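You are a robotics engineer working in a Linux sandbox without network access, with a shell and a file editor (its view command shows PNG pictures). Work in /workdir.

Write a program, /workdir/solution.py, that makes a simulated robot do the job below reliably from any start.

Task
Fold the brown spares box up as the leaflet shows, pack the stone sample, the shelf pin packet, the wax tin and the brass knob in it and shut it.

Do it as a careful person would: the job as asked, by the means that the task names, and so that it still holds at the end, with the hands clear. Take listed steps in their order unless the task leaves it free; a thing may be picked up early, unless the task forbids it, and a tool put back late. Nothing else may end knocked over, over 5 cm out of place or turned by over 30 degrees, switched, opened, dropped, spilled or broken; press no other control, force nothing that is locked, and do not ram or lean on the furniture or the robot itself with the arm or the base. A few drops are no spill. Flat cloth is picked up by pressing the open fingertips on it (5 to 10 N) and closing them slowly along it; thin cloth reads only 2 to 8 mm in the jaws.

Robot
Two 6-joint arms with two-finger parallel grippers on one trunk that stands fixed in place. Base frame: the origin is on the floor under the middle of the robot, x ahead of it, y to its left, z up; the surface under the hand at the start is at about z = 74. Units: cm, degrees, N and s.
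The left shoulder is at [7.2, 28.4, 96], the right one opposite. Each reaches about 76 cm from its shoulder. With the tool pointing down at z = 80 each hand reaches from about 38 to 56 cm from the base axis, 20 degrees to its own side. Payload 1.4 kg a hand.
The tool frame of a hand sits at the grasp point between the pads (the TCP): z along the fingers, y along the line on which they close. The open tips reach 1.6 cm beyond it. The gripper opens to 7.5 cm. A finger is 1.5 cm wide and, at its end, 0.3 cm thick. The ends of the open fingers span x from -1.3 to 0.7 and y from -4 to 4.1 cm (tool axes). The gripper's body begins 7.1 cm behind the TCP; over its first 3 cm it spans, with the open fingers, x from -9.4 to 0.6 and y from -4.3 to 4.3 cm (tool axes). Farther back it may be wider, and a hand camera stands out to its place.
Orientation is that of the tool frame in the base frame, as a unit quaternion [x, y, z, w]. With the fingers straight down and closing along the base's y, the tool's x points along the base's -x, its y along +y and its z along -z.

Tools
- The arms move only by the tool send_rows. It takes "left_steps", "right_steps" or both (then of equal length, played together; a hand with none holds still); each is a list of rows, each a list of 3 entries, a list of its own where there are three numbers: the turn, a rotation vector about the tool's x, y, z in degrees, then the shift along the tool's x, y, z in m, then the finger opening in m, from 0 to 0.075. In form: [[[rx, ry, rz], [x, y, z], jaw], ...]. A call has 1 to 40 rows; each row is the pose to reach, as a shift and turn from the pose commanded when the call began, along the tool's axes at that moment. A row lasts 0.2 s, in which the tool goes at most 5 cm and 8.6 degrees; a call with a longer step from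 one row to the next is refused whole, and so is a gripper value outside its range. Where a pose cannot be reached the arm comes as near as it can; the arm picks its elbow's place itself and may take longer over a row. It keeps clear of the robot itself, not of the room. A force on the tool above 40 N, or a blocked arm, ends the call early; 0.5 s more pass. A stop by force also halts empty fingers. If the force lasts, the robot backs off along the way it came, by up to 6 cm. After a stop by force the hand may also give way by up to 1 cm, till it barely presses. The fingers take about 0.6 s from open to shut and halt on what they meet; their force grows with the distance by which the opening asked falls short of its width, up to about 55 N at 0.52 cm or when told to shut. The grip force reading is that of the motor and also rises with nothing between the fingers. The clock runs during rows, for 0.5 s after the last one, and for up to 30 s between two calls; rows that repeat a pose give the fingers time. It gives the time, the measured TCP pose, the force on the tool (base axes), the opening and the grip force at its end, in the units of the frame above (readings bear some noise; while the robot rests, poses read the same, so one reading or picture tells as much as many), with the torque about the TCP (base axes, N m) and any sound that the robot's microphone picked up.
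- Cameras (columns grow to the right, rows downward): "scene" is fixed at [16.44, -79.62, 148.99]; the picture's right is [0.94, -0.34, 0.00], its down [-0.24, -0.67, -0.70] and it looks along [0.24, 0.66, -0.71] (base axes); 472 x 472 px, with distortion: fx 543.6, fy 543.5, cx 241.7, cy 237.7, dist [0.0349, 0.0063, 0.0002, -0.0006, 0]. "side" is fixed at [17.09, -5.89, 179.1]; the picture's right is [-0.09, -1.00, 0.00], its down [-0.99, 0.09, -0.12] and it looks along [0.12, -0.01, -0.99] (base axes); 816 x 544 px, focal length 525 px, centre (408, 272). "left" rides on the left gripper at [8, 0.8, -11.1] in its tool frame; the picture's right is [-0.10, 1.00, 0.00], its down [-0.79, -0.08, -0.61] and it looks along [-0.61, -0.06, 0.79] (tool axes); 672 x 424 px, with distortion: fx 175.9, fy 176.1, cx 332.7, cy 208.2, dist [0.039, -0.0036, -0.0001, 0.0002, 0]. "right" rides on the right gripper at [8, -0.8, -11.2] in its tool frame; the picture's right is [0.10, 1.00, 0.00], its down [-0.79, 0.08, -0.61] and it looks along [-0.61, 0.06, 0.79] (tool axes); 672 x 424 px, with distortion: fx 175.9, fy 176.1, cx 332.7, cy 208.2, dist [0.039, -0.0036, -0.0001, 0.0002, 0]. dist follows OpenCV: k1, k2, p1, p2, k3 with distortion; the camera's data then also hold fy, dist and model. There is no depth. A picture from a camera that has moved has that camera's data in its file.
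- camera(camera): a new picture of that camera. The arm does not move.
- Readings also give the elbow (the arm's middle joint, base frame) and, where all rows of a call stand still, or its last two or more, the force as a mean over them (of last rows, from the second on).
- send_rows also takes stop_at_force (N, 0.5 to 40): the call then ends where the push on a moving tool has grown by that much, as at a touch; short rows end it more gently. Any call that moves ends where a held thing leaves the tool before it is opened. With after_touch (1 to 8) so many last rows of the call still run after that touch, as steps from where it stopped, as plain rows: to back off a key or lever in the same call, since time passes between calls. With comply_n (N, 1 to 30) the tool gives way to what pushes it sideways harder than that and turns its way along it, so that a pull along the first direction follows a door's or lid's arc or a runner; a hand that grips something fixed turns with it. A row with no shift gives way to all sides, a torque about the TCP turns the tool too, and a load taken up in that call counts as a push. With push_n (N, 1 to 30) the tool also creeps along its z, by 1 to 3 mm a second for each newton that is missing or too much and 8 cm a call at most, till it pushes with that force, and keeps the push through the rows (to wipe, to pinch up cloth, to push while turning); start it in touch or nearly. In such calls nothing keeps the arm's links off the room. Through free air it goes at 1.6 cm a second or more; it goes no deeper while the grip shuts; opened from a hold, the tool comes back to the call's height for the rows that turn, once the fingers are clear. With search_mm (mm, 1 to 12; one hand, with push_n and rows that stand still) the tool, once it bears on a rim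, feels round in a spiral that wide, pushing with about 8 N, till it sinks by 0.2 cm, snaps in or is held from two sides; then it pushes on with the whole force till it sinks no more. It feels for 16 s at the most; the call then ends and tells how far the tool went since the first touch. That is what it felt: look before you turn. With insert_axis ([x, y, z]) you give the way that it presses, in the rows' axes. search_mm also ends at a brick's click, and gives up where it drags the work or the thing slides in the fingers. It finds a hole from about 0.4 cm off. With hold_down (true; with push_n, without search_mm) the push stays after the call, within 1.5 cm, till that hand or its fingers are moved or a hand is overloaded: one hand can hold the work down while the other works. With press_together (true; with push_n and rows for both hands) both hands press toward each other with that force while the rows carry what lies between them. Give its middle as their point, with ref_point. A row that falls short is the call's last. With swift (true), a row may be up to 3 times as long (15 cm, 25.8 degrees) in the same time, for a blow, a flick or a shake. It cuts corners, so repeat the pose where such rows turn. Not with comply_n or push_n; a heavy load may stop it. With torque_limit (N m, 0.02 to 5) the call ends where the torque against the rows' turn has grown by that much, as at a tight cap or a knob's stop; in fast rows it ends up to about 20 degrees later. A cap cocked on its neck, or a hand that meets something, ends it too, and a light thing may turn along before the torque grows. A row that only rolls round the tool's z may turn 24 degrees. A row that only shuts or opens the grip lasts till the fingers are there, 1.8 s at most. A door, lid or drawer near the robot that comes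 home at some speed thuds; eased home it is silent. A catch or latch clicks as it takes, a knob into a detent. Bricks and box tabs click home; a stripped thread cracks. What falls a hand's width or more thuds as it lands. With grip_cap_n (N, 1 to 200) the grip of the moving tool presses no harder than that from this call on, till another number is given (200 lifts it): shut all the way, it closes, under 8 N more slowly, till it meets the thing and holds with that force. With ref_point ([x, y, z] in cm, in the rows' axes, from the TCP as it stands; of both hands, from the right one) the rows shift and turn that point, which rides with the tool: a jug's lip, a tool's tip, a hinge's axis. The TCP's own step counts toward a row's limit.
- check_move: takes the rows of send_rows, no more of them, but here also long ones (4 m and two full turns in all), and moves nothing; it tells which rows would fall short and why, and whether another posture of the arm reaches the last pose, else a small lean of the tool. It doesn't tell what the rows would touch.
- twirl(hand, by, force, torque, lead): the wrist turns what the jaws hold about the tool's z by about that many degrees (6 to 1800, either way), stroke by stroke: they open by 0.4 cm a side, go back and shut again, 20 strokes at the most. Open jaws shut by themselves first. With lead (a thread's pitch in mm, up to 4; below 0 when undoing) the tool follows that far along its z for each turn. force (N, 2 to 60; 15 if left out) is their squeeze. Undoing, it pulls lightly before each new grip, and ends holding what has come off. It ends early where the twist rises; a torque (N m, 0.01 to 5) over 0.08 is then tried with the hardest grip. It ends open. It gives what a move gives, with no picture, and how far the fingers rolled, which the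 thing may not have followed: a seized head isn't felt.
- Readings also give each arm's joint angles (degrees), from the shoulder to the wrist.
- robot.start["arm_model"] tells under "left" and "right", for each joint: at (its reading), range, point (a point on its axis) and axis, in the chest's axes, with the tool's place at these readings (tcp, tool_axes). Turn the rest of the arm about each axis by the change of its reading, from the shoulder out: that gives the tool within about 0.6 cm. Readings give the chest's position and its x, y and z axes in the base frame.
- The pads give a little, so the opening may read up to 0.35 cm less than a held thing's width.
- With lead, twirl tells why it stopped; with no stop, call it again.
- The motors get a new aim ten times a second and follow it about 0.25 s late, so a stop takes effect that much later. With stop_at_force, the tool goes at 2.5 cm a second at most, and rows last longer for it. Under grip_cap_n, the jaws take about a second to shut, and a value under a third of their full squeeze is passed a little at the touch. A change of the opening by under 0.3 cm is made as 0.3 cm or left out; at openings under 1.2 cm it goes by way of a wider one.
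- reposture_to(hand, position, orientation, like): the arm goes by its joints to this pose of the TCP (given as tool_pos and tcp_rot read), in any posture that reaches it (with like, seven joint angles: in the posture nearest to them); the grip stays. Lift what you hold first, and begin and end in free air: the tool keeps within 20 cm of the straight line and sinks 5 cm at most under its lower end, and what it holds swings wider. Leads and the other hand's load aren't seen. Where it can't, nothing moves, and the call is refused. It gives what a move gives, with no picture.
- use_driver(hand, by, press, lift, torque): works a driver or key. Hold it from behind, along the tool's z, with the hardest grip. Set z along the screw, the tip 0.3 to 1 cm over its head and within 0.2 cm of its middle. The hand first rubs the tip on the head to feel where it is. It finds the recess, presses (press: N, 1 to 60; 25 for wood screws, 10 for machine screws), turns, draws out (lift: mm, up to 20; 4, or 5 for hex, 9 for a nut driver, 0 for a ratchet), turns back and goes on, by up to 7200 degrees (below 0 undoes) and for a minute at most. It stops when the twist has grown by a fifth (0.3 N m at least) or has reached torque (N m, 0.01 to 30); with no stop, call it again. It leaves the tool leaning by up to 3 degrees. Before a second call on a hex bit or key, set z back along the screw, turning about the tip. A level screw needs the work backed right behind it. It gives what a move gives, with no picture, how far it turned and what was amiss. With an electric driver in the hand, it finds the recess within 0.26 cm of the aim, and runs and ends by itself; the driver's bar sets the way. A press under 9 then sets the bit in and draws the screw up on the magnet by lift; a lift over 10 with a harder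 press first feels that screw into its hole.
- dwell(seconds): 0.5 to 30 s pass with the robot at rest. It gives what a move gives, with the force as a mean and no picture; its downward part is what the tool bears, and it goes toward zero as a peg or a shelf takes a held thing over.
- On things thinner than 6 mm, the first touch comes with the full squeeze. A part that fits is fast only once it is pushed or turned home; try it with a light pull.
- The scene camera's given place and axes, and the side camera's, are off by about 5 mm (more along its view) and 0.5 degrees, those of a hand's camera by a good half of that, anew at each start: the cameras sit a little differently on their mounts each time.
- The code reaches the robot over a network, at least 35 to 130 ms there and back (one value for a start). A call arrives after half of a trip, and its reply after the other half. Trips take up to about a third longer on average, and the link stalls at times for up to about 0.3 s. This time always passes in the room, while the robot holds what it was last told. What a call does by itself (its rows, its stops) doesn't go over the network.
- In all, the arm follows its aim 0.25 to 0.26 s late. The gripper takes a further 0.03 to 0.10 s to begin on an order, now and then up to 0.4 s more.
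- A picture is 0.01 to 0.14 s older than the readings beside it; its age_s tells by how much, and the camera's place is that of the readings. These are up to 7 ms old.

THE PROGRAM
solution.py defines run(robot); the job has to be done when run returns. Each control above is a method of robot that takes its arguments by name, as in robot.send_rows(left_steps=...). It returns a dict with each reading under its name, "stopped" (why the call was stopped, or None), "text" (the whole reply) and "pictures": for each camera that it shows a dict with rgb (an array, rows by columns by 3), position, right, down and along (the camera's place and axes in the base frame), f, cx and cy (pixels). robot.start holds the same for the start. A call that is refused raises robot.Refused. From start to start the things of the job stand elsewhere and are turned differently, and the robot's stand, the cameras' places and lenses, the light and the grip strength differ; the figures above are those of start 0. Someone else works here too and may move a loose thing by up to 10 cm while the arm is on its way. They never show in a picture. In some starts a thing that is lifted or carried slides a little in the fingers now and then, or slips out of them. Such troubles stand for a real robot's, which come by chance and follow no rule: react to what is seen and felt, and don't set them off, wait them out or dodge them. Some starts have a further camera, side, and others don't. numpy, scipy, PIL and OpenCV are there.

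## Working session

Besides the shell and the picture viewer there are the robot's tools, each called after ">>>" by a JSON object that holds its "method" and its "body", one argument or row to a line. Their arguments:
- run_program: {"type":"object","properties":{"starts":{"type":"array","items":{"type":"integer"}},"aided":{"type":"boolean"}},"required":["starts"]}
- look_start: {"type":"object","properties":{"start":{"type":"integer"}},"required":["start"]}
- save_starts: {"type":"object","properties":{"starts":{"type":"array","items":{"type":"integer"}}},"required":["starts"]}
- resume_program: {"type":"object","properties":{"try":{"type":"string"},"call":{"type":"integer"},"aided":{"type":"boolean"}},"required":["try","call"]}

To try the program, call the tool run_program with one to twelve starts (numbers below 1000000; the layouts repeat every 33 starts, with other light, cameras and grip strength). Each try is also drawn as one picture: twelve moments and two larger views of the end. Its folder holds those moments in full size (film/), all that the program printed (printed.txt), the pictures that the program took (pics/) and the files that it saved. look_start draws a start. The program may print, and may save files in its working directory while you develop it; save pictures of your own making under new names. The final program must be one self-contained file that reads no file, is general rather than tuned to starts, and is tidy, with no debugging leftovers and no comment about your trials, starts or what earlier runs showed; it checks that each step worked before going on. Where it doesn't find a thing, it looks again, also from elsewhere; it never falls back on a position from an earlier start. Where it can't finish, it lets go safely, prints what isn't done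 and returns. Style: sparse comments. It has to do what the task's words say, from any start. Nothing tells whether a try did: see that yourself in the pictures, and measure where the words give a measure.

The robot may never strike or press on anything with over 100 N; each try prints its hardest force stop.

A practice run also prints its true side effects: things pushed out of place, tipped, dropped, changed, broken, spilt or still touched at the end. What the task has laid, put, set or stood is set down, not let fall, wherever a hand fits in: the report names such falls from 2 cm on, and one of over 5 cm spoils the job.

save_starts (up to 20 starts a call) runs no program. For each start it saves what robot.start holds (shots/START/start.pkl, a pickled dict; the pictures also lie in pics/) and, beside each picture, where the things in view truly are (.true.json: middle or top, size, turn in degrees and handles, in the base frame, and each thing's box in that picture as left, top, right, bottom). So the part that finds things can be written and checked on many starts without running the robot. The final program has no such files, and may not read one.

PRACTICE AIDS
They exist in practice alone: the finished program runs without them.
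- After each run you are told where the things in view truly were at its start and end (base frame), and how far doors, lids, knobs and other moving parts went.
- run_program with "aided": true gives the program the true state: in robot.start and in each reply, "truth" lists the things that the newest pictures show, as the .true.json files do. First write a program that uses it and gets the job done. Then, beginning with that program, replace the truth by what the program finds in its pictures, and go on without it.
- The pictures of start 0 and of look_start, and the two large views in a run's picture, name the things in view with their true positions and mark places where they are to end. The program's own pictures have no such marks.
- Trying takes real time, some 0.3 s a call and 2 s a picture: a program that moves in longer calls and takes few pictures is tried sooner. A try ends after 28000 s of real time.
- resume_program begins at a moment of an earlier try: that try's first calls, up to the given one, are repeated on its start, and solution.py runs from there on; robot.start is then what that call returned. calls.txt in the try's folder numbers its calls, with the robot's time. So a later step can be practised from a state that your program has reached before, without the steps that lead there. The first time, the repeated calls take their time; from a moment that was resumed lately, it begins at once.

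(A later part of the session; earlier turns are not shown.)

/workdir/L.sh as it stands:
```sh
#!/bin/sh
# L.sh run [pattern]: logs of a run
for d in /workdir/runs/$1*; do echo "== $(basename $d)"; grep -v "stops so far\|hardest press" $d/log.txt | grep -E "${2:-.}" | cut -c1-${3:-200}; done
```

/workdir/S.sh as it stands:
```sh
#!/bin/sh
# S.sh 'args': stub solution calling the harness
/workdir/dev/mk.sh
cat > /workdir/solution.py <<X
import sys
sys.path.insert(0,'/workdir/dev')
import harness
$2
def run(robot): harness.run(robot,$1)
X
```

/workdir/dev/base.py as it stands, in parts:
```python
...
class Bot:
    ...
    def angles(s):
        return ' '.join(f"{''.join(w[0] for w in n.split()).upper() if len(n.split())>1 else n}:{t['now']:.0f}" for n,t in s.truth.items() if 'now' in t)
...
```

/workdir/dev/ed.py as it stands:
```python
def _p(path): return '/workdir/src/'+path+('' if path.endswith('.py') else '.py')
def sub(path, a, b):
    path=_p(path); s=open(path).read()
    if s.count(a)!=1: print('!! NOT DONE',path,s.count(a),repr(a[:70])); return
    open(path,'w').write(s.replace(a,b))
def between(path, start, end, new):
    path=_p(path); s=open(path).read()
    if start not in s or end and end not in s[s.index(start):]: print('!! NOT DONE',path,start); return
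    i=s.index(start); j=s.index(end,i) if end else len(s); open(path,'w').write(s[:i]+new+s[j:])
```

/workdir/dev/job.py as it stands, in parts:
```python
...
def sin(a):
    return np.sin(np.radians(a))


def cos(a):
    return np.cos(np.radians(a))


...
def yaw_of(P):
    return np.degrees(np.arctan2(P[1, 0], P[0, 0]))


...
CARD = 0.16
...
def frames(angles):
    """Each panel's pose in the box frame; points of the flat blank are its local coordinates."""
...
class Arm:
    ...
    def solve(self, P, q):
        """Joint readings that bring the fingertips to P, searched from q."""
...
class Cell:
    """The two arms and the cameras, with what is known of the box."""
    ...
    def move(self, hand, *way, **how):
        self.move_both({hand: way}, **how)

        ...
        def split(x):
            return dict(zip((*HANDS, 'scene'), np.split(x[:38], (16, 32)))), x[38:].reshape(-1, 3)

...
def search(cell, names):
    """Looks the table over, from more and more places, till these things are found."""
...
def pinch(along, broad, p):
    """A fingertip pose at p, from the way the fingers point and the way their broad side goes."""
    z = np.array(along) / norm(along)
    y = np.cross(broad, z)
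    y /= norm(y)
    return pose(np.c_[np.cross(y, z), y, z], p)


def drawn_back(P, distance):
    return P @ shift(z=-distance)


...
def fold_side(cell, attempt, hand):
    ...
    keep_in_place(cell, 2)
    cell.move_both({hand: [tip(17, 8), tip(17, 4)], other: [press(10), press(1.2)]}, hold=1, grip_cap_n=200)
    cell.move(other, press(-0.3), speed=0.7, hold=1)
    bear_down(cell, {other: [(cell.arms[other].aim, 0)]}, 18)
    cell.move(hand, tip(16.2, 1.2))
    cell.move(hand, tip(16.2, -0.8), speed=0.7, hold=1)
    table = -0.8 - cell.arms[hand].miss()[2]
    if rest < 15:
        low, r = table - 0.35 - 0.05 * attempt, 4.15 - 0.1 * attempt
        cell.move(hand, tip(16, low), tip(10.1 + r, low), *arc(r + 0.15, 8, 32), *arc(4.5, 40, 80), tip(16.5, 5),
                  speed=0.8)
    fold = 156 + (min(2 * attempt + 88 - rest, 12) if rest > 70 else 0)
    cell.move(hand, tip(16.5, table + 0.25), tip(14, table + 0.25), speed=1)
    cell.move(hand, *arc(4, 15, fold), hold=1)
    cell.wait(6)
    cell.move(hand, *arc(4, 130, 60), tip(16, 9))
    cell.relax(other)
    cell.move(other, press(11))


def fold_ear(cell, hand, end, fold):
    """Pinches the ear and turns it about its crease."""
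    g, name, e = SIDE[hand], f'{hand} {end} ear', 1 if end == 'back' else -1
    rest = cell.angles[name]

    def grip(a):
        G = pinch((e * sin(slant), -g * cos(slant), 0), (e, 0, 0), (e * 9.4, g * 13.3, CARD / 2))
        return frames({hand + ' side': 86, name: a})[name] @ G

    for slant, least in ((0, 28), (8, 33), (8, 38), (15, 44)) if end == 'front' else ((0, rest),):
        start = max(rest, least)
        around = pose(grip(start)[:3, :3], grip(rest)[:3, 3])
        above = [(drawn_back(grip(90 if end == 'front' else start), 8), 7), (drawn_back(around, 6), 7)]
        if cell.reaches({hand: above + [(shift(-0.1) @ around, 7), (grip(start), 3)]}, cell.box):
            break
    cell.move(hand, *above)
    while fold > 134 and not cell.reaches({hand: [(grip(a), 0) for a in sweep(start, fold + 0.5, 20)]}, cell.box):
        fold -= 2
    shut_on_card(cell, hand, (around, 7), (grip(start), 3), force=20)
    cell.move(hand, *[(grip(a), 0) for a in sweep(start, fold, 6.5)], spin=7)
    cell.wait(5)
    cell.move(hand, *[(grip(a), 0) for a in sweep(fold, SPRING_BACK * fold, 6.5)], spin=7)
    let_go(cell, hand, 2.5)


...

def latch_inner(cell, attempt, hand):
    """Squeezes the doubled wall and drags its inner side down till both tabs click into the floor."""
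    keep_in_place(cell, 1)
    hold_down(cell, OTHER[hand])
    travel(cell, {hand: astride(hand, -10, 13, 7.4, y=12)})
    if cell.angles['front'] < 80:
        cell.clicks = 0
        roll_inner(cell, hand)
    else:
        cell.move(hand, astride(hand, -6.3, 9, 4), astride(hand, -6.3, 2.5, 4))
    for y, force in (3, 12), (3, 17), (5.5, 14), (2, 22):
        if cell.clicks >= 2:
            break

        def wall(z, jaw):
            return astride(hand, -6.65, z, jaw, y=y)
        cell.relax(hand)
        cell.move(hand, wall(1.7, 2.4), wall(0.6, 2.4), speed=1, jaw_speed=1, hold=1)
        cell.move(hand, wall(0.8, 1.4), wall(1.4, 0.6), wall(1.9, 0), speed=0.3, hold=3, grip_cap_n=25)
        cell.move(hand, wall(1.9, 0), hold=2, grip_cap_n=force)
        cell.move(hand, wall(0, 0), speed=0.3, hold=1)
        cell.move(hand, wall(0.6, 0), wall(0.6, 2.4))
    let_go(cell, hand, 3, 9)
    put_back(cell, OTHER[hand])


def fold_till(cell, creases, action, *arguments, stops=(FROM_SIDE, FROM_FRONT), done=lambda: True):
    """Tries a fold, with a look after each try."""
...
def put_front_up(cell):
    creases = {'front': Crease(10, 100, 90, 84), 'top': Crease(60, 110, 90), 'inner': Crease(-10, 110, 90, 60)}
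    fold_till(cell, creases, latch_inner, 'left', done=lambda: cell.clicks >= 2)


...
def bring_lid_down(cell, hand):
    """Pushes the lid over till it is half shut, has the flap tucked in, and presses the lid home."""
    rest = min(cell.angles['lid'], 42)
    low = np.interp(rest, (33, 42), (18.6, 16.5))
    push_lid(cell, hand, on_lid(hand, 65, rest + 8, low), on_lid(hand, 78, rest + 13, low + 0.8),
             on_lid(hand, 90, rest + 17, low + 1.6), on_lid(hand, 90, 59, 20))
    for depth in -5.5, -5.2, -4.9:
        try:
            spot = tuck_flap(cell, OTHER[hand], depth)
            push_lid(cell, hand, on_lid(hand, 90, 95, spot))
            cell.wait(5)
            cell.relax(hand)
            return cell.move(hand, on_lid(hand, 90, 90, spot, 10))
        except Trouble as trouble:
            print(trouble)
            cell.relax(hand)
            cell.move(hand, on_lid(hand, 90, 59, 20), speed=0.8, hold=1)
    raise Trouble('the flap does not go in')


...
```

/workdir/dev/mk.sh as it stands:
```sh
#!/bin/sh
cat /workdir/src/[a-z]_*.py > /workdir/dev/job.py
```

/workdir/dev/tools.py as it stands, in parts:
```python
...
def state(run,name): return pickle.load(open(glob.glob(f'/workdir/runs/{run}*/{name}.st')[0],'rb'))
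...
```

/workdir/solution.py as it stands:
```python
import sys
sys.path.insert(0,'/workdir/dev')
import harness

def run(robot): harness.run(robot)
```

```bash
cd /workdir; ./L.sh 061_start0 "fold_side|bear_down" 150 | sed -n '/fold_side/,$p' | head -14; ./L.sh 061_start24 | grep -B4 -A22 "TROUBLE pack" | cut -c1-120; ./L.sh 061_start10 | grep -B6 -A1 "TROUBLE" | cut -c1-170
```

```text
168 fold_side:1421 R -0.0,-15.8,5.3 e-0.0,0.0,-0.3 w3.90 F[-1 -1  1] L -0.3,3.0,1.3 e-0.3,0.0,0.1 w0.00 F[-1  1  2] | 31.7,-0.3,-4 
169 fold_side:1422 L -0.4,3.0,0.1 e-0.4,-0.0,0.4 w0.00 F[-1  5 13] | 31.7,-0.3,-4 
170 fold_side:1424 R -0.7,-15.2,2.9 e-0.7,-0.1,0.0 w3.90 F[0 0 1] | 31.7,-0.3,-4 
171 fold_side:1425 R -0.2,-15.0,1.2 e-0.2,0.0,0.4 w3.87 F[-1 -9 12] | 31.7,-0.3,-4 
172 fold_side:1429 R -0.1,-14.4,1.3 e0.0,0.0,0.0 w3.89 F[ 2 -1  2] | 31.7,-0.3,-4 
189 fold_side:1421 R 0.0,-15.8,5.3 e0.0,0.0,-0.3 w4.02 F[-1  1  2] L -0.2,2.7,1.2 e-0.2,-0.3,0.0 w0.00 F[0 1 2] | 31.7,0.0,-5 
190 fold_side:1422 L -0.3,2.7,0.1 e-0.3,-0.3,0.4 w0.00 F[-1  4 12] | 31.7,0.0,-5 
191 fold_side:1424 R -0.6,-14.9,2.6 e-0.6,0.1,-0.2 w4.02 F[1 0 1] | 31.7,0.0,-5 
192 fold_side:1425 R -0.1,-14.8,1.3 e-0.1,0.2,0.5 w3.99 F[-1 -9 13] | 31.7,0.0,-5 
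193 fold_side:1429 R -0.1,-14.1,1.4 e0.0,0.0,0.0 w4.00 F[2 0 1] | 31.7,0.0,-5 
210 fold_side:1421 R -0.0,-15.9,5.6 e-0.0,-0.1,-0.0 w4.00 F[-1  1  2] L 0.1,2.9,1.2 e0.1,-0.1,-0.0 w0.00 F[-1  0  2] | 31.7,0.4,-5 
211 fold_side:1422 L -0.2,2.9,0.1 e-0.2,-0.1,0.4 w0.00 F[ 0  4 12] | 31.7,0.4,-5 
212 fold_side:1424 R -0.3,-15.1,3.2 e-0.3,-0.1,0.3 w4.00 F[0 0 1] | 31.7,0.4,-5 
213 fold_side:1425 R -0.1,-15.0,1.3 e-0.1,0.1,0.5 w3.98 F[ 0 -9  9] | 31.7,0.4,-5 
420 pick:1089 R -10.7,-26.2,1.2 e0.1,-0.2,0.0 w7.50 F[0 0 2] | 39.5,-0.3,-1 
421 pick:1091 R -10.6,-26.1,1.1 e0.1,-0.2,-0.0 w1.70 F[0 0 3] | 39.5,-0.3,-1 
   >> stopped in row 4 (right hand): the held thing left the tool; the commanded pose is now the measured one
423 pack:1837 R -2.9,-18.9,4.1 e0.1,0.1,-0.0 w0.00 F[-3 -1  1] | 39.5,-0.3,-1 
TROUBLE pack the brass knob: the brass knob slipped out of the fingers
424 release:1972 L -5.1,24.9,15.1 e-0.0,-0.1,0.0 w7.50 F[-2  1  0] | 39.5,-0.3,-1 
425 release:1972 R -3.2,-18.9,4.2 e-0.2,-0.0,0.0 w2.50 F[1 1 0] | 39.5,-0.3,-1 
426 retreat:1982 L -5.8,27.2,17.9 e0.0,0.1,-0.1 w7.50 F[4 0 1] | 39.5,-0.3,-1 
428 retreat:1982 R -5.8,-26.9,18.0 e-0.3,-0.0,-0.0 w2.50 F[3 1 1] | 39.5,-0.3,-1 
436 SEEN look_at_lid:1777 38.7,-0.1,-0.4 err -0.8,0.2,0.6 sup 537/605 back:37[38](33/38) lid:24[22](23/23) flap:65[66](5
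   THING knob 28.4,-26.2,8 err -0.7,0.1 0
441 go_home:1028 L -5.0,25.1,14.8 e-0.2,-0.0,-0.2 w7.50 F[-1 -1  0] | 39.5,-0.3,-1 
442 approach:1038 R -10.3,-26.1,10.0 e-0.2,0.1,-0.1 w7.50 F[1 1 0] | 39.5,-0.3,-1 
   THING knob 28.4,-26.2,4 err -0.7,0.1 0
444 pick:1086 R -10.3,-26.1,4.0 e-0.2,0.0,-0.2 w7.50 F[0 0 1] | 39.5,-0.3,-1 
   THING knob 28.4,-26.2,16 err -0.7,0.1 0
446 pick:1086 R -9.9,-26.1,3.8 e0.2,0.1,0.0 w7.50 F[-2  0  1] | 39.5,-0.3,-1 
447 pick:1089 R -10.2,-26.3,1.2 e-0.1,-0.1,0.1 w7.50 F[0 0 2] | 39.5,-0.3,-1 
448 pick:1091 R -10.2,-26.3,1.2 e-0.1,-0.1,0.0 w1.68 F[ 1  0 -1] | 39.5,-0.3,-1 
449 pack:1837 R -2.9,-18.9,4.1 e0.1,0.1,-0.0 w1.68 F[-3  0  0] | 39.5,-0.3,-1 
450 pack:1838 R -3.1,-4.9,4.3 e-0.2,0.3,-0.0 w1.68 F[1 0 0] | 39.5,-0.3,-1 
451 set_down:1112 R -3.1,-5.3,1.6 e-0.2,-0.1,0.2 w1.68 F[2 1 8] | 39.5,-0.3,-1 
452 set_down:1114 R -2.9,-5.3,1.3 e0.0,-0.1,-0.0 w2.58 F[-3 -2  1] | 39.5,-0.3,-1 
453 set_down:1116 R -3.1,-4.9,7.2 e-0.2,0.3,-0.1 w2.58 F[ 0  1 -2] | 39.5,-0.3,-1 
454 pack:1840 R -2.2,-4.9,9.4 e-0.2,0.2,0.1 w7.50 F[-4 -2  0] | 39.5,-0.3,-1 
   THING knob 35.6,-5.6,15 err -0.9,0.2 0
456 go_home:1028 R -4.8,-24.6,14.8 e-0.3,0.4,-0.2 w7.50 F[3 0 0] | 39.5,-0.3,-1 
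410 tuck_flap:1886 R -5.8,1.9,6.3 e-0.3,-0.1,-0.3 w0.00 F[-4 -2  0] | 39.3,-0.4,-1 flap:96
411 tuck_flap:1887 R -5.6,1.9,6.4 e-0.1,-0.1,-0.2 w0.00 F[-2  0 -3] | 39.3,-0.4,-1 flap:98
412 tuck_flap:1888 L 0.9,3.8,8.2 e1.4,-0.7,0.6 w0.00 F[3 0 7] R -6.3,1.7,5.9 e-0.6,-0.3,-0.6 w0.00 F[-1  2 -2] | 39.3,-0.4,-1 lid:66 flap:95
413 tuck_flap:1890 L 0.1,4.0,8.0 e0.5,-0.5,0.4 w0.00 F[5 0 6] | 39.3,-0.4,-1 lid:70 flap:99
414 tuck_flap:1892 R -7.1,-13.9,12.7 e0.9,0.1,0.7 w0.00 F[ 0  1 -2] | 39.3,-0.4,-1 
415 push_lid:1865 L 0.6,3.5,7.6 e1.2,-1.0,0.9 w0.00 F[ 3  2 12] | 39.3,-0.4,-1 
TROUBLE the lid jams
416 bring_lid_down:1913 L 0.5,4.3,10.0 e-0.0,-0.2,0.2 w0.00 F[-4  0  1] | 39.3,-0.4,-1 back:88 lid:61 flap:65
```

```bash
cd /workdir/dev; python3 - <<'E'
from tools import *
for run in ('061_start4','061_start9','061_start12'):
  d=state(run,'earsL'); c=job.Cell.__new__(job.Cell); c.__dict__.update(d)
  print(run,c.box[:2,3],yaw_of(c.box),c.arms['right'].errors[:6])
  g,e,hand=-1,1,'right'; name='right back ear'; arm=c.arms[hand]
  for slant in (0,6,12):
    def grip(a):
        G = pinch((e * sin(slant), -g * cos(slant), 0), (e, 0, 0), (e * 9.4, g * 13.3, CARD / 2))
        return frames({hand + ' side': 86, name: a})[name] @ G
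    o=[]
    for a,dd in ((-12,8),(-12,5),(-12,0),(20,0),(50,0),(90,0),(120,0),(146,0),(85,8)):
        try: q=arm.solve(c.box@drawn_back(grip(a),dd),arm.q); o.append(f'{q[2]:.0f}/{q[3]:.0f}/{q[5]:.0f}')
        except Trouble: o.append('X')
    print('  ',slant,*o)
E
```

```text
061_start4 [39.5  -0.32] 0.2080548459153676 [ 1.15 -0.75  0.63 -7.02 -0.05  1.83]
   0 X 41/82/29 47/72/29 37/77/2 43/74/-24 63/65/-60 79/57/-89 91/52/-116 51/80/-56
   6 56/73/31 59/68/31 62/61/31 57/62/2 60/61/-25 70/59/-62 79/57/-91 X 62/72/-59
   12 71/62/32 72/57/32 73/51/32 71/49/2 72/50/-25 75/54/-64 79/58/-94 X 70/66/-61
061_start9 [39.33  0.24] 1.3439005102915154 [ 0.94 -0.7   0.38 -4.15  1.27  3.34]
   0 X 39/80/27 46/71/28 36/76/-0 42/73/-26 63/63/-62 79/55/-91 X 50/79/-58
   6 55/72/29 58/66/29 61/59/29 57/60/0 59/59/-27 69/57/-64 79/55/-93 X 61/71/-60
   12 70/60/31 71/55/30 72/49/30 71/47/1 71/48/-27 75/52/-65 78/56/-96 X 70/64/-63
061_start12 [39.75  0.29] 2.32497637753324 [ 0.84 -0.61 -0.17 -1.45  1.18 -2.4 ]
   0 X 36/79/32 44/69/32 34/75/4 41/71/-22 63/60/-58 79/52/-86 91/47/-113 49/76/-54
   6 53/70/33 57/64/33 60/57/34 56/58/5 58/57/-22 69/55/-59 79/53/-89 86/53/-116 60/69/-56
   12 69/58/35 71/53/35 71/46/35 70/45/5 71/46/-22 75/50/-61 78/54/-92 X 69/62/-58
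```

```bash
cd /workdir/dev; python3 - <<'E'
from ed import *
sub('g_walls',"if end == 'front' else ((0, rest),):","if end == 'front' else ((4, rest), (9, rest)):")
sub('g_walls',"above = [(drawn_back(grip(90 if end == 'front' else start), 8), 7),","above = [(drawn_back(grip(90 if end == 'front' else start), 7), 7),")
between('g_walls','        low, r = table - 0.35','    fold = 156','''        low, deep = table - 0.35, (0, 0.15, -0.15, 0.3, 0)[attempt]
        cell.move(hand, tip(16, low), tip(14.85 - deep, low), tip(14.25 - deep, low + 0.55), *arc(4.25 - deep, 8, 32),
                  *arc(4.5, 40, 80), tip(16.5, 5), speed=0.8)
''')
E
cat > /workdir/T.sh <<'E'
#!/bin/sh
# T.sh run: calls per step, and troubles
for d in /workdir/runs/$1*; do awk -v n=$(basename $d | sed 's/.*start//') 'BEGIN{printf "%-4s", n} /^STATE/{printf " %s%d", substr($2,1,2), $4-p; p=$4; last=$0} /^END/{printf " t%s", $3; n=split(last,a," "); for(i=1;i<=n;i++) if (a[i]~/^(lid|back|inner):/) printf " %s", a[i]; print ""}' $d/log.txt; done
E
chmod +x /workdir/T.sh; cd ..; ./T.sh 061; grep -h -A1 "held thing" runs/061*/log.txt | grep -v "held thing\|^--" | cut -c1-110; ./L.sh 061_start10 | grep -B12 "TROUBLE" | head -7| cut -c1-170
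```

```text
0    su16 cl27 la104 cl20 fa112 t409
10   su16 cl40 la17 cl20 si18 si19 ro0 ea27 ea27 ti14 cr22 ro31 ba17 up10 wi15 wi15 fl22 st16 pi15 wa15 br15 sh53 t830 back:88 inner:89 lid:95
11   su16 cl40 la15 cl20 si18 si19 ro0 ea27 ea27 ti14 cr22 ro31 ba17 up10 wi15 wi15 fl22 st16 pi15 wa15 br15 sh38 t826 inner:89 back:90 lid:93
12   su16 cl27 la14 cl20 si18 si18 ro0 ea27 ea58 ti14 cr22 ro46 ba17 up10 wi15 wi15 fl22 st16 pi15 wa15 br15 sh38 t856 back:90 inner:89 lid:93
24   su16 cl27 la14 cl20 si17 si18 ro44 ea25 ea25 ti14 cr27 ro35 ba24 up10 wi15 wi15 fl22 st16 pi15 wa15 br42 sh38 t949 inner:89 back:90 lid:93
4    su16 cl27 la17 cl20 si19 si18 ro0 ea40 fa96 t437
6    su16 cl14 la14 cl20 si18 si17 ro0 ea27 ea27 ti14 cr22 ro83 ba17 up10 wi15 wi15 fl22 st16 pi15 wa15 br15 sh38 t886 inner:90 back:90 lid:93
7    su16 cl40 la14 cl20 si19 si18 ro0 ea27 ea27 ti14 cr22 ro32 ba17 up10 wi15 wi15 fl22 st16 pi15 wa15 br15 sh38 t828 inner:90 back:90 lid:93
8    su16 cl40 la33 cl20 si18 si20 ro0 ea27 ea27 ti14 cr22 ro46 ba17 up10 wi15 wi15 fl22 st16 pi15 wa15 br15 sh38 t879 back:90 lid:93 inner:90
9    su16 cl27 la15 cl20 si18 si19 ro0 ea27 ea76 ti14 cr22 ro31 ba17 up10 wi15 wi15 fl22 st16 pi15 wa15 br20 sh38 t876 back:89 inner:90 lid:94
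235 roll_inner:1539 L -6.1,2.9,1.8 e0.1,-0.1,0.0 w1.60 F[ 1 -1  1] | 39.7,0.6,-1 top:96 inner:68
233 roll_inner:1539 L -6.0,2.8,1.8 e0.2,-0.2,0.0 w1.60 F[-1  1  3] | 39.5,0.2,-2 inner:66
423 pack:1837 R -2.9,-18.9,4.1 e0.1,0.1,-0.0 w0.00 F[-3 -1  1] | 39.5,-0.3,-1 
233 roll_inner:1539 L -6.1,2.9,1.7 e0.2,-0.1,-0.1 w1.63 F[-1 -1  5] | 39.9,0.7,-3 top:92 inner:75 RFE:90
269 roll_inner:1539 L -6.2,3.0,1.8 e0.1,-0.0,0.0 w1.59 F[0 1 1] | 39.1,-0.2,-2 top:87 inner:81
404 SEEN tuck_flap:1878 38.5,-0.4,-0.9 err -0.8,-0.0,0.1 sup 98/109 lid:59[58](9/10)
405 push_lid:1865 L 0.6,4.4,9.7 e0.1,-0.1,0.0 w0.00 F[ 3 -1  0] | 39.3,-0.4,-1 
406 tuck_flap:1881 L 0.6,4.6,9.5 e0.1,0.1,-0.2 w0.00 F[ 3 -1  0] | 39.3,-0.4,-1 lid:60
407 tuck_flap:1883 R -9.8,2.2,8.4 e-0.2,0.2,0.5 w0.00 F[-1 -1  1] | 39.3,-0.4,-1 
408 tuck_flap:1886 R -8.2,1.7,7.8 e0.1,-0.3,-0.1 w0.00 F[-1 -1  3] | 39.3,-0.4,-1 
409 tuck_flap:1886 R -7.0,1.9,6.9 e-0.1,-0.1,-0.2 w0.00 F[-3 -1  1] | 39.3,-0.4,-1 flap:79
410 tuck_flap:1886 R -5.8,1.9,6.3 e-0.3,-0.1,-0.3 w0.00 F[-4 -2  0] | 39.3,-0.4,-1 flap:96
```

```bash
cd /workdir; ./L.sh 061_start6 | sed -n '/STATE crease/,/STATE roll/p' | grep -E "latch_inner|click|SEEN|roll_inner:1539|STATE" | sed 's/latch_inner/li/; s/roll_inner/ri/' | cut -c1-125 | sed -n '1,2p;9,50p'
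```

```text
STATE crease call 189 t 401 | 39.3,-0.2,-1 RFE:85 top:81 front:24 LS:84 RS:88 LFE:85 LBE:85 RBE:85
193 li:1548 L -10.1,11.9,13.0 e-0.1,-0.1,-0.0 w7.50 F[ 0  0 -1] | 39.3,-0.1,-1 
202 ri:1539 L -5.6,2.6,2.2 e0.1,-0.4,-0.0 w2.73 F[2 0 4] | 39.6,0.0,-2 inner:48
203 ri:1539 L -6.1,2.7,2.0 e0.2,-0.3,0.2 w1.64 F[1 0 6] | 39.6,0.0,-2 inner:65
204 li:1561 L -6.1,2.7,0.7 e0.6,-0.3,0.1 w2.45 F[1 1 3] | 39.6,0.0,-2 
205 li:1562 L -6.4,3.0,1.8 e0.3,0.0,-0.1 w1.15 F[ 0 -1 -4] | 39.4,0.2,-2 t4 top:77 inner:96 RS:92
206 li:1563 L -6.5,3.0,1.9 e0.1,0.0,-0.0 w0.81 F[ 0 -2 -4] | 39.4,0.2,-2 t4 top:74 inner:103
207 li:1564 L -6.7,3.0,0.4 e-0.1,0.0,0.4 w0.81 F[-2  1 15] | 39.3,0.2,-1 RS:89
208 li:1565 L -6.8,3.1,0.5 e-0.1,0.1,-0.1 w2.45 F[ 0  1 -4] | 39.2,0.2,-1 top:78 inner:95
209 li:1561 L -6.8,3.1,0.5 e-0.1,0.1,-0.1 w2.45 F[-1  0  2] | 39.2,0.2,-1 
210 li:1562 L -6.9,3.3,1.7 e-0.3,0.3,-0.2 w0.59 F[-2  0 -5] | 39.1,0.4,-1 t4 inner:104 RS:92
211 li:1563 L -6.9,3.2,1.7 e-0.3,0.2,-0.2 w0.59 F[ 0  0 -5] | 39.1,0.4,-1 t4 
212 li:1564 L -7.1,3.3,0.4 e-0.4,0.3,0.4 w0.59 F[-3  2 16] | 39.1,0.3,-1 top:81 inner:100 RS:89
   >> heard: click, click
213 li:1565 L -6.9,3.2,0.6 e-0.2,0.2,-0.0 w2.39 F[ 3 -3 -1] | 39.1,0.3,-1 t1 top:88 inner:91
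214 li:1566 L -6.8,3.1,0.6 e-0.2,0.1,0.0 w2.98 F[ 0 -1 -2] | 39.1,0.3,-1 t1 
215 li:1566 L -6.3,5.5,9.2 e0.3,-0.3,0.0 w2.98 F[-2  0 -1] | 39.1,0.3,-1 t1 
224 SEEN fold_till:1580 38.4,0.8,-0.5 err -0.7,0.5,0.5 sup 570/663 front:88[90](66/74) top:79[88](28/34) inner:10[91](62/112)
228 li:1548 L -10.1,11.9,12.9 e-0.1,-0.1,-0.1 w7.25 F[-3  0  0] | 39.1,0.3,-1 
229 li:1553 L -6.7,3.3,2.4 e-0.4,0.3,-0.1 w4.00 F[-1  0  2] | 39.1,0.3,-1 
230 li:1566 L -6.4,3.1,2.3 e-0.1,0.1,-0.2 w2.98 F[ 0 -1  0] | 39.1,0.3,-1 
231 li:1566 L -6.0,5.4,11.0 e0.3,-0.4,-0.0 w2.98 F[-1  0 -2] | 39.1,0.3,-1 
240 SEEN fold_till:1580 38.4,0.8,-0.5 err -0.7,0.5,0.5 sup 581/669 front:88[90](70/78) top:61[88](23/27) inner:30[91](70/118)
244 li:1548 L -10.0,11.9,12.9 e-0.0,-0.1,-0.1 w7.50 F[-3  3  0] | 39.2,0.3,-1 
245 li:1553 L -6.6,3.3,2.4 e-0.3,0.3,-0.1 w3.94 F[0 0 2] | 39.2,0.3,-1 
246 li:1566 L -6.4,3.1,2.3 e-0.1,0.1,-0.2 w2.94 F[ 1 -1  1] | 39.2,0.3,-1 
247 li:1566 L -6.0,5.5,11.0 e0.3,-0.3,-0.0 w2.94 F[ 0  0 -2] | 39.2,0.3,-1 
256 SEEN fold_till:1580 38.5,0.8,-0.4 err -0.7,0.5,0.6 sup 611/710 front:88[90](64/76) top:58[88](37/46) inner:33[91](90/140)
260 li:1548 L -10.0,11.9,12.9 e-0.0,-0.1,-0.1 w7.25 F[-1  1  0] | 39.2,0.3,-1 
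261 li:1553 L -6.6,3.3,2.3 e-0.3,0.3,-0.2 w4.03 F[-1  2  0] | 39.2,0.3,-1 
262 li:1566 L -6.3,3.1,2.3 e-0.0,0.1,-0.2 w3.04 F[-2  1  2] | 39.2,0.3,-1 
263 li:1566 L -6.0,5.5,11.0 e0.3,-0.3,-0.1 w3.04 F[ 0  0 -1] | 39.2,0.3,-1 
272 SEEN fold_till:1580 38.5,0.7,-0.3 err -0.7,0.4,0.7 sup 622/669 front:89[90](50/51) top:87[88](89/98) inner:94[91](19/28)
272 SEEN roll 38.5,0.7,-0.3 err -0.7,0.4,0.7
STATE roll call 272 t 547 | 39.2,0.3,-1 RFE:90 top:88 front:90 inner:91 LS:89 RS:89 LFE:90 LBE:85 RBE:85
```

```bash
cd /workdir; for d in runs/061_start*; do grep -v "stops so far" $d/log.txt | sed -n '/STATE crease/,/STATE roll/p' | awk '/latch_inner:1564/{printf "sq "} /heard/{sub(/.*heard: /,""); printf "[%s] ", $0} /SEEN fold_till/{printf "%s %s %s; ", $(NF-2), $(NF-1), $NF} END{print ""}'; done; cd dev; python3 - <<'E'
from ed import *
sub('g_walls',"""'inner': Crease(-10, 110, 90, 60)}
    fold_till(cell, creases, latch_inner, 'left', done=lambda: cell.clicks >= 2)""","""'inner': Crease(-10, 110, 90)}
    fold_till(cell, creases, latch_inner, 'left', done=lambda: cell.clicks >= 2)
    cell.angles.update(top=90, inner=90)""")
sub('h_lid','for depth in -5.5, -5.2, -4.9:','for depth in -5.25, -4.95, -4.7:')
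E
```

```text
[click, click] sq front:90[90](57/64) top:89[88](81/96) inner:91[91](4/10); 
[click, click] sq front:90[90](60/65) top:83[88](79/94) inner:98[91](5/13); 
[click, click] sq front:88[90](75/78) top:68[88](30/32) inner:23[91](47/95); front:90[90](30/33) top:79[88](68/88) inner:104[91](8/16); 
[click, click] sq front:90[90](51/58) top:82[88](68/89) inner:98[91](7/13); 

sq sq [click, click] front:88[90](66/74) top:79[88](28/34) inner:10[91](62/112); front:88[90](70/78) top:61[88](23/27) inner:30[91](70/118); front:88[90](64/76) top:58[88](37/46) inner:33[91](90/140); front:89[90](50/51) top:87[88](89/98) inner:94[91](19/28); 
[click, click] sq front:90[90](29/35) top:79[88](72/92) inner:104[91](7/16); 
[click, click] sq front:89[90](75/82) top:83[88](37/44) inner:5[91](37/89); front:89[90](38/51) top:64[88](69/95) inner:121[91](47/52); 
[click, click] sq front:90[90](39/41) top:76[88](82/91) inner:110[91](44/50); 
```

```bash
cd /workdir; ./L.sh 061_start9 | sed -n '/STATE wax/,/STATE brass/p' | grep -E "THING|approach" | cut -c1-100; for d in runs/061_start*; do grep -h "THING" $d/log.txt | awk '{split($5,e,","); if ($4=="err" && (e[1]>0.6||e[1]<-1.6||e[2]>1.1||e[2]<-1.1||$6>8||$6<-8) || $3=="None") print "'$(basename $d)'", $0}'; done | head; ./L.sh 061_start0 "drag|bear|SEEN" 150 | sed -n '3,14p'
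```

```text
411 approach:1038 R 9.9,-28.7,10.8 e-0.2,-0.3,0.7 w7.47 F[-2 -1  0] | 38.3,-0.5,-1 
   THING knob 48.8,-28.8,11 err 0.9,0.4 0
   THING knob 52.9,-33.5,-2 err 1.0,0.4 0
416 approach:1038 R 14.3,-33.4,10.8 e-0.3,-0.3,0.7 w7.47 F[-3  0 -1] | 38.3,-0.5,-1 
   THING knob 53.1,-33.5,2 err 1.2,0.4 0
   THING knob 53.1,-33.4,-2 err 1.2,0.5 0
   THING knob 35.5,-5.6,11 err 0.6,0.4 0
061_start11    THING knob 52.9,-28.6,3 err 0.8,0.2 0
061_start11    THING tin 49.0,-37.9,10 err 0.7,0.5 0
061_start11    THING tin 49.1,-37.9,-2 err 0.8,0.5 0
061_start11    THING tin 41.1,-5.2,-2 err 0.7,0.4 0
061_start11    THING knob 38.1,-29.7,-1 err 0.7,0.3 0
061_start11    THING knob 38.1,-29.6,1 err 0.7,0.4 0
061_start4    THING tin 36.7,-34.9,4 err 1.2,0.5 0
061_start4    THING knob 49.1,-22.9,11 err 1.0,0.6 0
061_start4    THING knob 50.2,-22.8,-1 err 2.1,0.8 0
061_start4    THING knob 50.5,-22.6,14 err 2.4,0.9 0
43 SEEN clear 29.9,-16.7,-163.3 err 0.5,-0.3,-0.3
44 drag:1251 L -8.9,-12.9,1.4 e0.1,0.1,-0.1 w0.00 F[0 0 2] R 4.9,13.0,1.4 e-0.1,-0.0,-0.1 w0.00 F[ 0 -1  1] | 30.5,-16.8,-163 
45 drag:1252 L -8.7,-13.0,0.7 e0.3,0.0,0.7 w0.00 F[ 0 -7 16] R 5.0,13.1,-0.0 e0.0,0.1,-0.0 w0.00 F[ 1 -1  2] | 30.5,-16.8,-163 
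46 bear_down:1232 L -8.7,-13.0,0.7 e0.3,0.0,0.7 w0.00 F[-4 -2 13] R 5.1,13.0,-0.3 e0.1,0.0,-0.3 w0.00 F[ 0 -1  2] | 30.5,-16.8,-163 
47 bear_down:1232 L -8.7,-13.0,0.7 e0.3,0.0,0.7 w0.00 F[ 0 -3 10] R 5.1,13.0,-0.5 e0.1,0.0,-0.5 w0.00 F[ 1 -1  5] | 30.5,-16.8,-163 
48 bear_down:1232 L -8.7,-13.0,0.7 e0.3,0.0,0.7 w0.00 F[-1 -4 11] R 5.1,12.9,-0.5 e0.1,-0.1,-0.5 w0.00 F[ 1  1 11] | 30.5,-16.8,-163 
49 drag:1255 L -13.1,-19.7,0.6 e0.1,1.0,0.6 w0.00 F[-2  3  2] R -3.9,7.3,-0.5 e0.3,-0.1,-0.5 w0.00 F[3 0 4] | 34.7,-10.4,-154 
50 bear_down:1232 L -13.0,-19.7,0.5 e0.2,1.0,0.5 w0.00 F[ 2 -2  7] R -3.9,7.3,-0.5 e0.3,-0.1,-0.5 w0.00 F[ 1  2 11] | 34.7,-10.3,-154 
51 bear_down:1232 L -13.0,-19.7,0.5 e0.2,1.0,0.5 w0.00 F[ 3 -1  8] R -3.9,7.3,-0.5 e0.3,-0.1,-0.5 w0.00 F[ 1  2 11] | 34.7,-10.3,-154 
52 drag:1255 L -16.2,-26.7,0.5 e0.8,1.1,0.5 w0.00 F[-1  4  5] R -12.3,1.6,-0.5 e0.9,0.1,-0.5 w0.00 F[4 1 9] | 38.8,-3.6,-144 
53 bear_down:1232 L -16.2,-26.7,0.4 e0.8,1.1,0.4 w0.00 F[-1  2 11] R -12.3,1.6,-0.5 e0.9,0.1,-0.5 w0.00 F[5 3 8] | 38.8,-3.6,-144 
54 drag:1255 L -18.4,-31.1,0.4 e1.0,1.1,0.4 w0.00 F[3 3 7] R -18.6,-2.6,-0.5 e0.6,0.1,-0.5 w0.00 F[6 3 8] | 41.9,1.0,-136 
```

```bash
cd /workdir; python3 - <<'E'
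import glob,re
for f in sorted(glob.glob('runs/05[0-9]*/log.txt')+glob.glob('runs/06*/log.txt')):
    prev=None; last={}
    for l in open(f):
        m=re.search(r'\| ([-\d.]+),([-\d.]+),',l)
        if m:
            p=float(m[1]),float(m[2]); w=l.split()[1].split(':')[0]
            if prev and (p[0]-prev[0])**2+(p[1]-prev[1])**2>6 and w not in('drag','slide_to','tip_back','raise_lid','crease_hinge','hold_out','tip_forward'): print(f[5:-8],l.split()[:2],prev,p)
            prev=p
        m=re.match(r'\s+THING (\w+) ([-\d.]+),([-\d.]+),\S+ err ([-\d.]+),([-\d.]+)',l)
        if 'set_down' in l or 'pull_in' in l: last={}
        if m:
            p=float(m[2])-float(m[4]),float(m[3])-float(m[5])
            if m[1] in last and (p[0]-last[m[1]][0])**2+(p[1]-last[m[1]][1])**2>2: print(f[5:-8],m[1],'moved',[round(a-b,1) for a,b in zip(p,last[m[1]])])
            last[m[1]]=p
E
```

```text
051_start27 ['428', 'push_lid_shut:1700'] (37.1, 0.3) (32.2, -1.4)
051_start27 ['436', 'push_lid_shut:1710'] (32.5, -1.9) (29.9, -4.5)
051_start27 ['437', 'push_lid_shut:1711'] (29.9, -4.5) (27.5, -5.2)
052_start27 ['450', 'push_lid_shut:1747'] (39.6, 2.1) (41.0, 4.2)
053_start27 ['429', 'push_lid_shut:1748'] (39.7, 0.7) (38.3, -1.5)
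053_start27 ['470', 'push_lid_shut:1748'] (38.9, 0.8) (37.6, -1.3)
055_start27 ['458', 'push_lid_shut:1751'] (40.7, 1.0) (41.3, -2.2)
055_start27 ['487', 'take_front:1634'] (42.0, -2.1) (43.5, 4.3)
055_start27 ['508', 'take_front:1634'] (43.5, 4.3) (44.8, 10.9)
055_start27 ['529', 'take_front:1634'] (44.8, 10.9) (46.6, 17.6)
057_start3 knob moved [2.2, -4.8]
058_start19 ['515', 'push_lid_shut:1811'] (37.8, 0.4) (34.6, -0.5)
058_start19 ['542', 'square_up:1782'] (34.6, -0.5) (38.2, 0.3)
058_start19 ['555', 'push_lid_shut:1811'] (38.3, 0.3) (35.9, -0.5)
058_start19 ['559', 'push_lid_shut:1815'] (35.9, -0.5) (33.1, -1.7)
058_start19 ['584', 'square_up:1782'] (32.8, -1.6) (38.1, 0.2)
058_start19 ['597', 'push_lid_shut:1811'] (38.5, 0.3) (34.8, -2.4)
058_start19 ['601', 'push_lid_shut:1815'] (34.8, -2.4) (32.6, -5.9)
058_start2 ['353', 'retreat:1881'] (42.6, 0.3) (30.3, 8.1)
058_start24 ['159', 'keep_in_place:1341'] (34.9, -0.8) (40.0, -0.4)
058_start24 ['162', 'keep_in_place:1343'] (38.5, 0.0) (34.2, -0.4)
058_start24 ['192', 'keep_in_place:1341'] (35.2, -0.9) (40.0, -0.4)
058_start24 ['195', 'keep_in_place:1343'] (38.6, -0.2) (34.4, -0.3)
058_start24 ['225', 'keep_in_place:1341'] (35.3, -0.5) (40.0, -0.3)
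058_start24 ['228', 'keep_in_place:1343'] (38.2, -0.2) (34.5, -0.5)
058_start24 ['258', 'keep_in_place:1341'] (35.5, -0.7) (40.1, -0.4)
058_start24 ['261', 'keep_in_place:1343'] (38.4, -0.3) (34.5, -0.5)
058_start24 ['291', 'keep_in_place:1341'] (35.6, -0.7) (40.1, -0.4)
058_start24 ['294', 'keep_in_place:1343'] (38.6, -0.2) (34.4, -0.4)
059_start0 sample moved [6.6, 4.5]
059_start13 packet moved [3.1, -31.5]
059_start13 ['395', 'pull_in:1049'] (39.5, -0.7) (39.0, -5.3)
059_start13 ['439', 'pack:1815'] (38.5, -5.0) (38.2, -12.7)
059_start13 ['440', 'pack:1816'] (38.2, -12.7) (38.2, 1.1)
059_start13 ['516', 'shut_lid:1903'] (38.7, 1.3) (38.8, -2.4)
059_start13 ['547', 'shut_lid:1903'] (39.6, -3.0) (40.2, -6.7)
059_start19 ['317', 'retreat:1960'] (37.7, 1.1) (32.1, 4.7)
059_start2 packet moved [5.0, -5.7]
059_start2 packet moved [1.5, -1.5]
059_start24 ['399', 'retreat:1960'] (37.6, 0.8) (34.5, 2.3)
059_start5 tin moved [-9.7, 1.5]
059_start5 ['370', 'retreat:1960'] (37.4, 1.1) (31.6, 3.9)
059_start8 ['406', 'retreat:1960'] (37.6, 1.0) (32.4, 3.2)
061_start9 knob moved [4.0, -4.7]
```

```bash
cd /workdir; ./S.sh ""; sed -i 's/robot,)/robot)/' solution.py; cd dev; for a in "39.2" "39.9 -1 2" "38.6 1.5 -2"; do PX=39.2 python3 dry2.py sideR earsR $a 2>&1 | tr '\n' ';' | cut -c1-300; echo; done; PX=32.4 python3 dry2.py sideR shut 32.4 2>&1 | grep -E "!!|STEP" | cut -c1-200
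```

```text
sideR 47 TABLE fold_side:1429 -1.4;sideL 46 TABLE fold_side:1429 -1.4;room 0;earsL 58;earsR 58;

sideR 47 TABLE fold_side:1429 -1.4;sideL 46 TABLE fold_side:1429 -1.4;room 0;earsL 58;earsR 58;

sideR 47 TABLE fold_side:1429 -1.4;sideL 46 TABLE fold_side:1429 -1.4;room 0;earsL 75;earsR 58;
```

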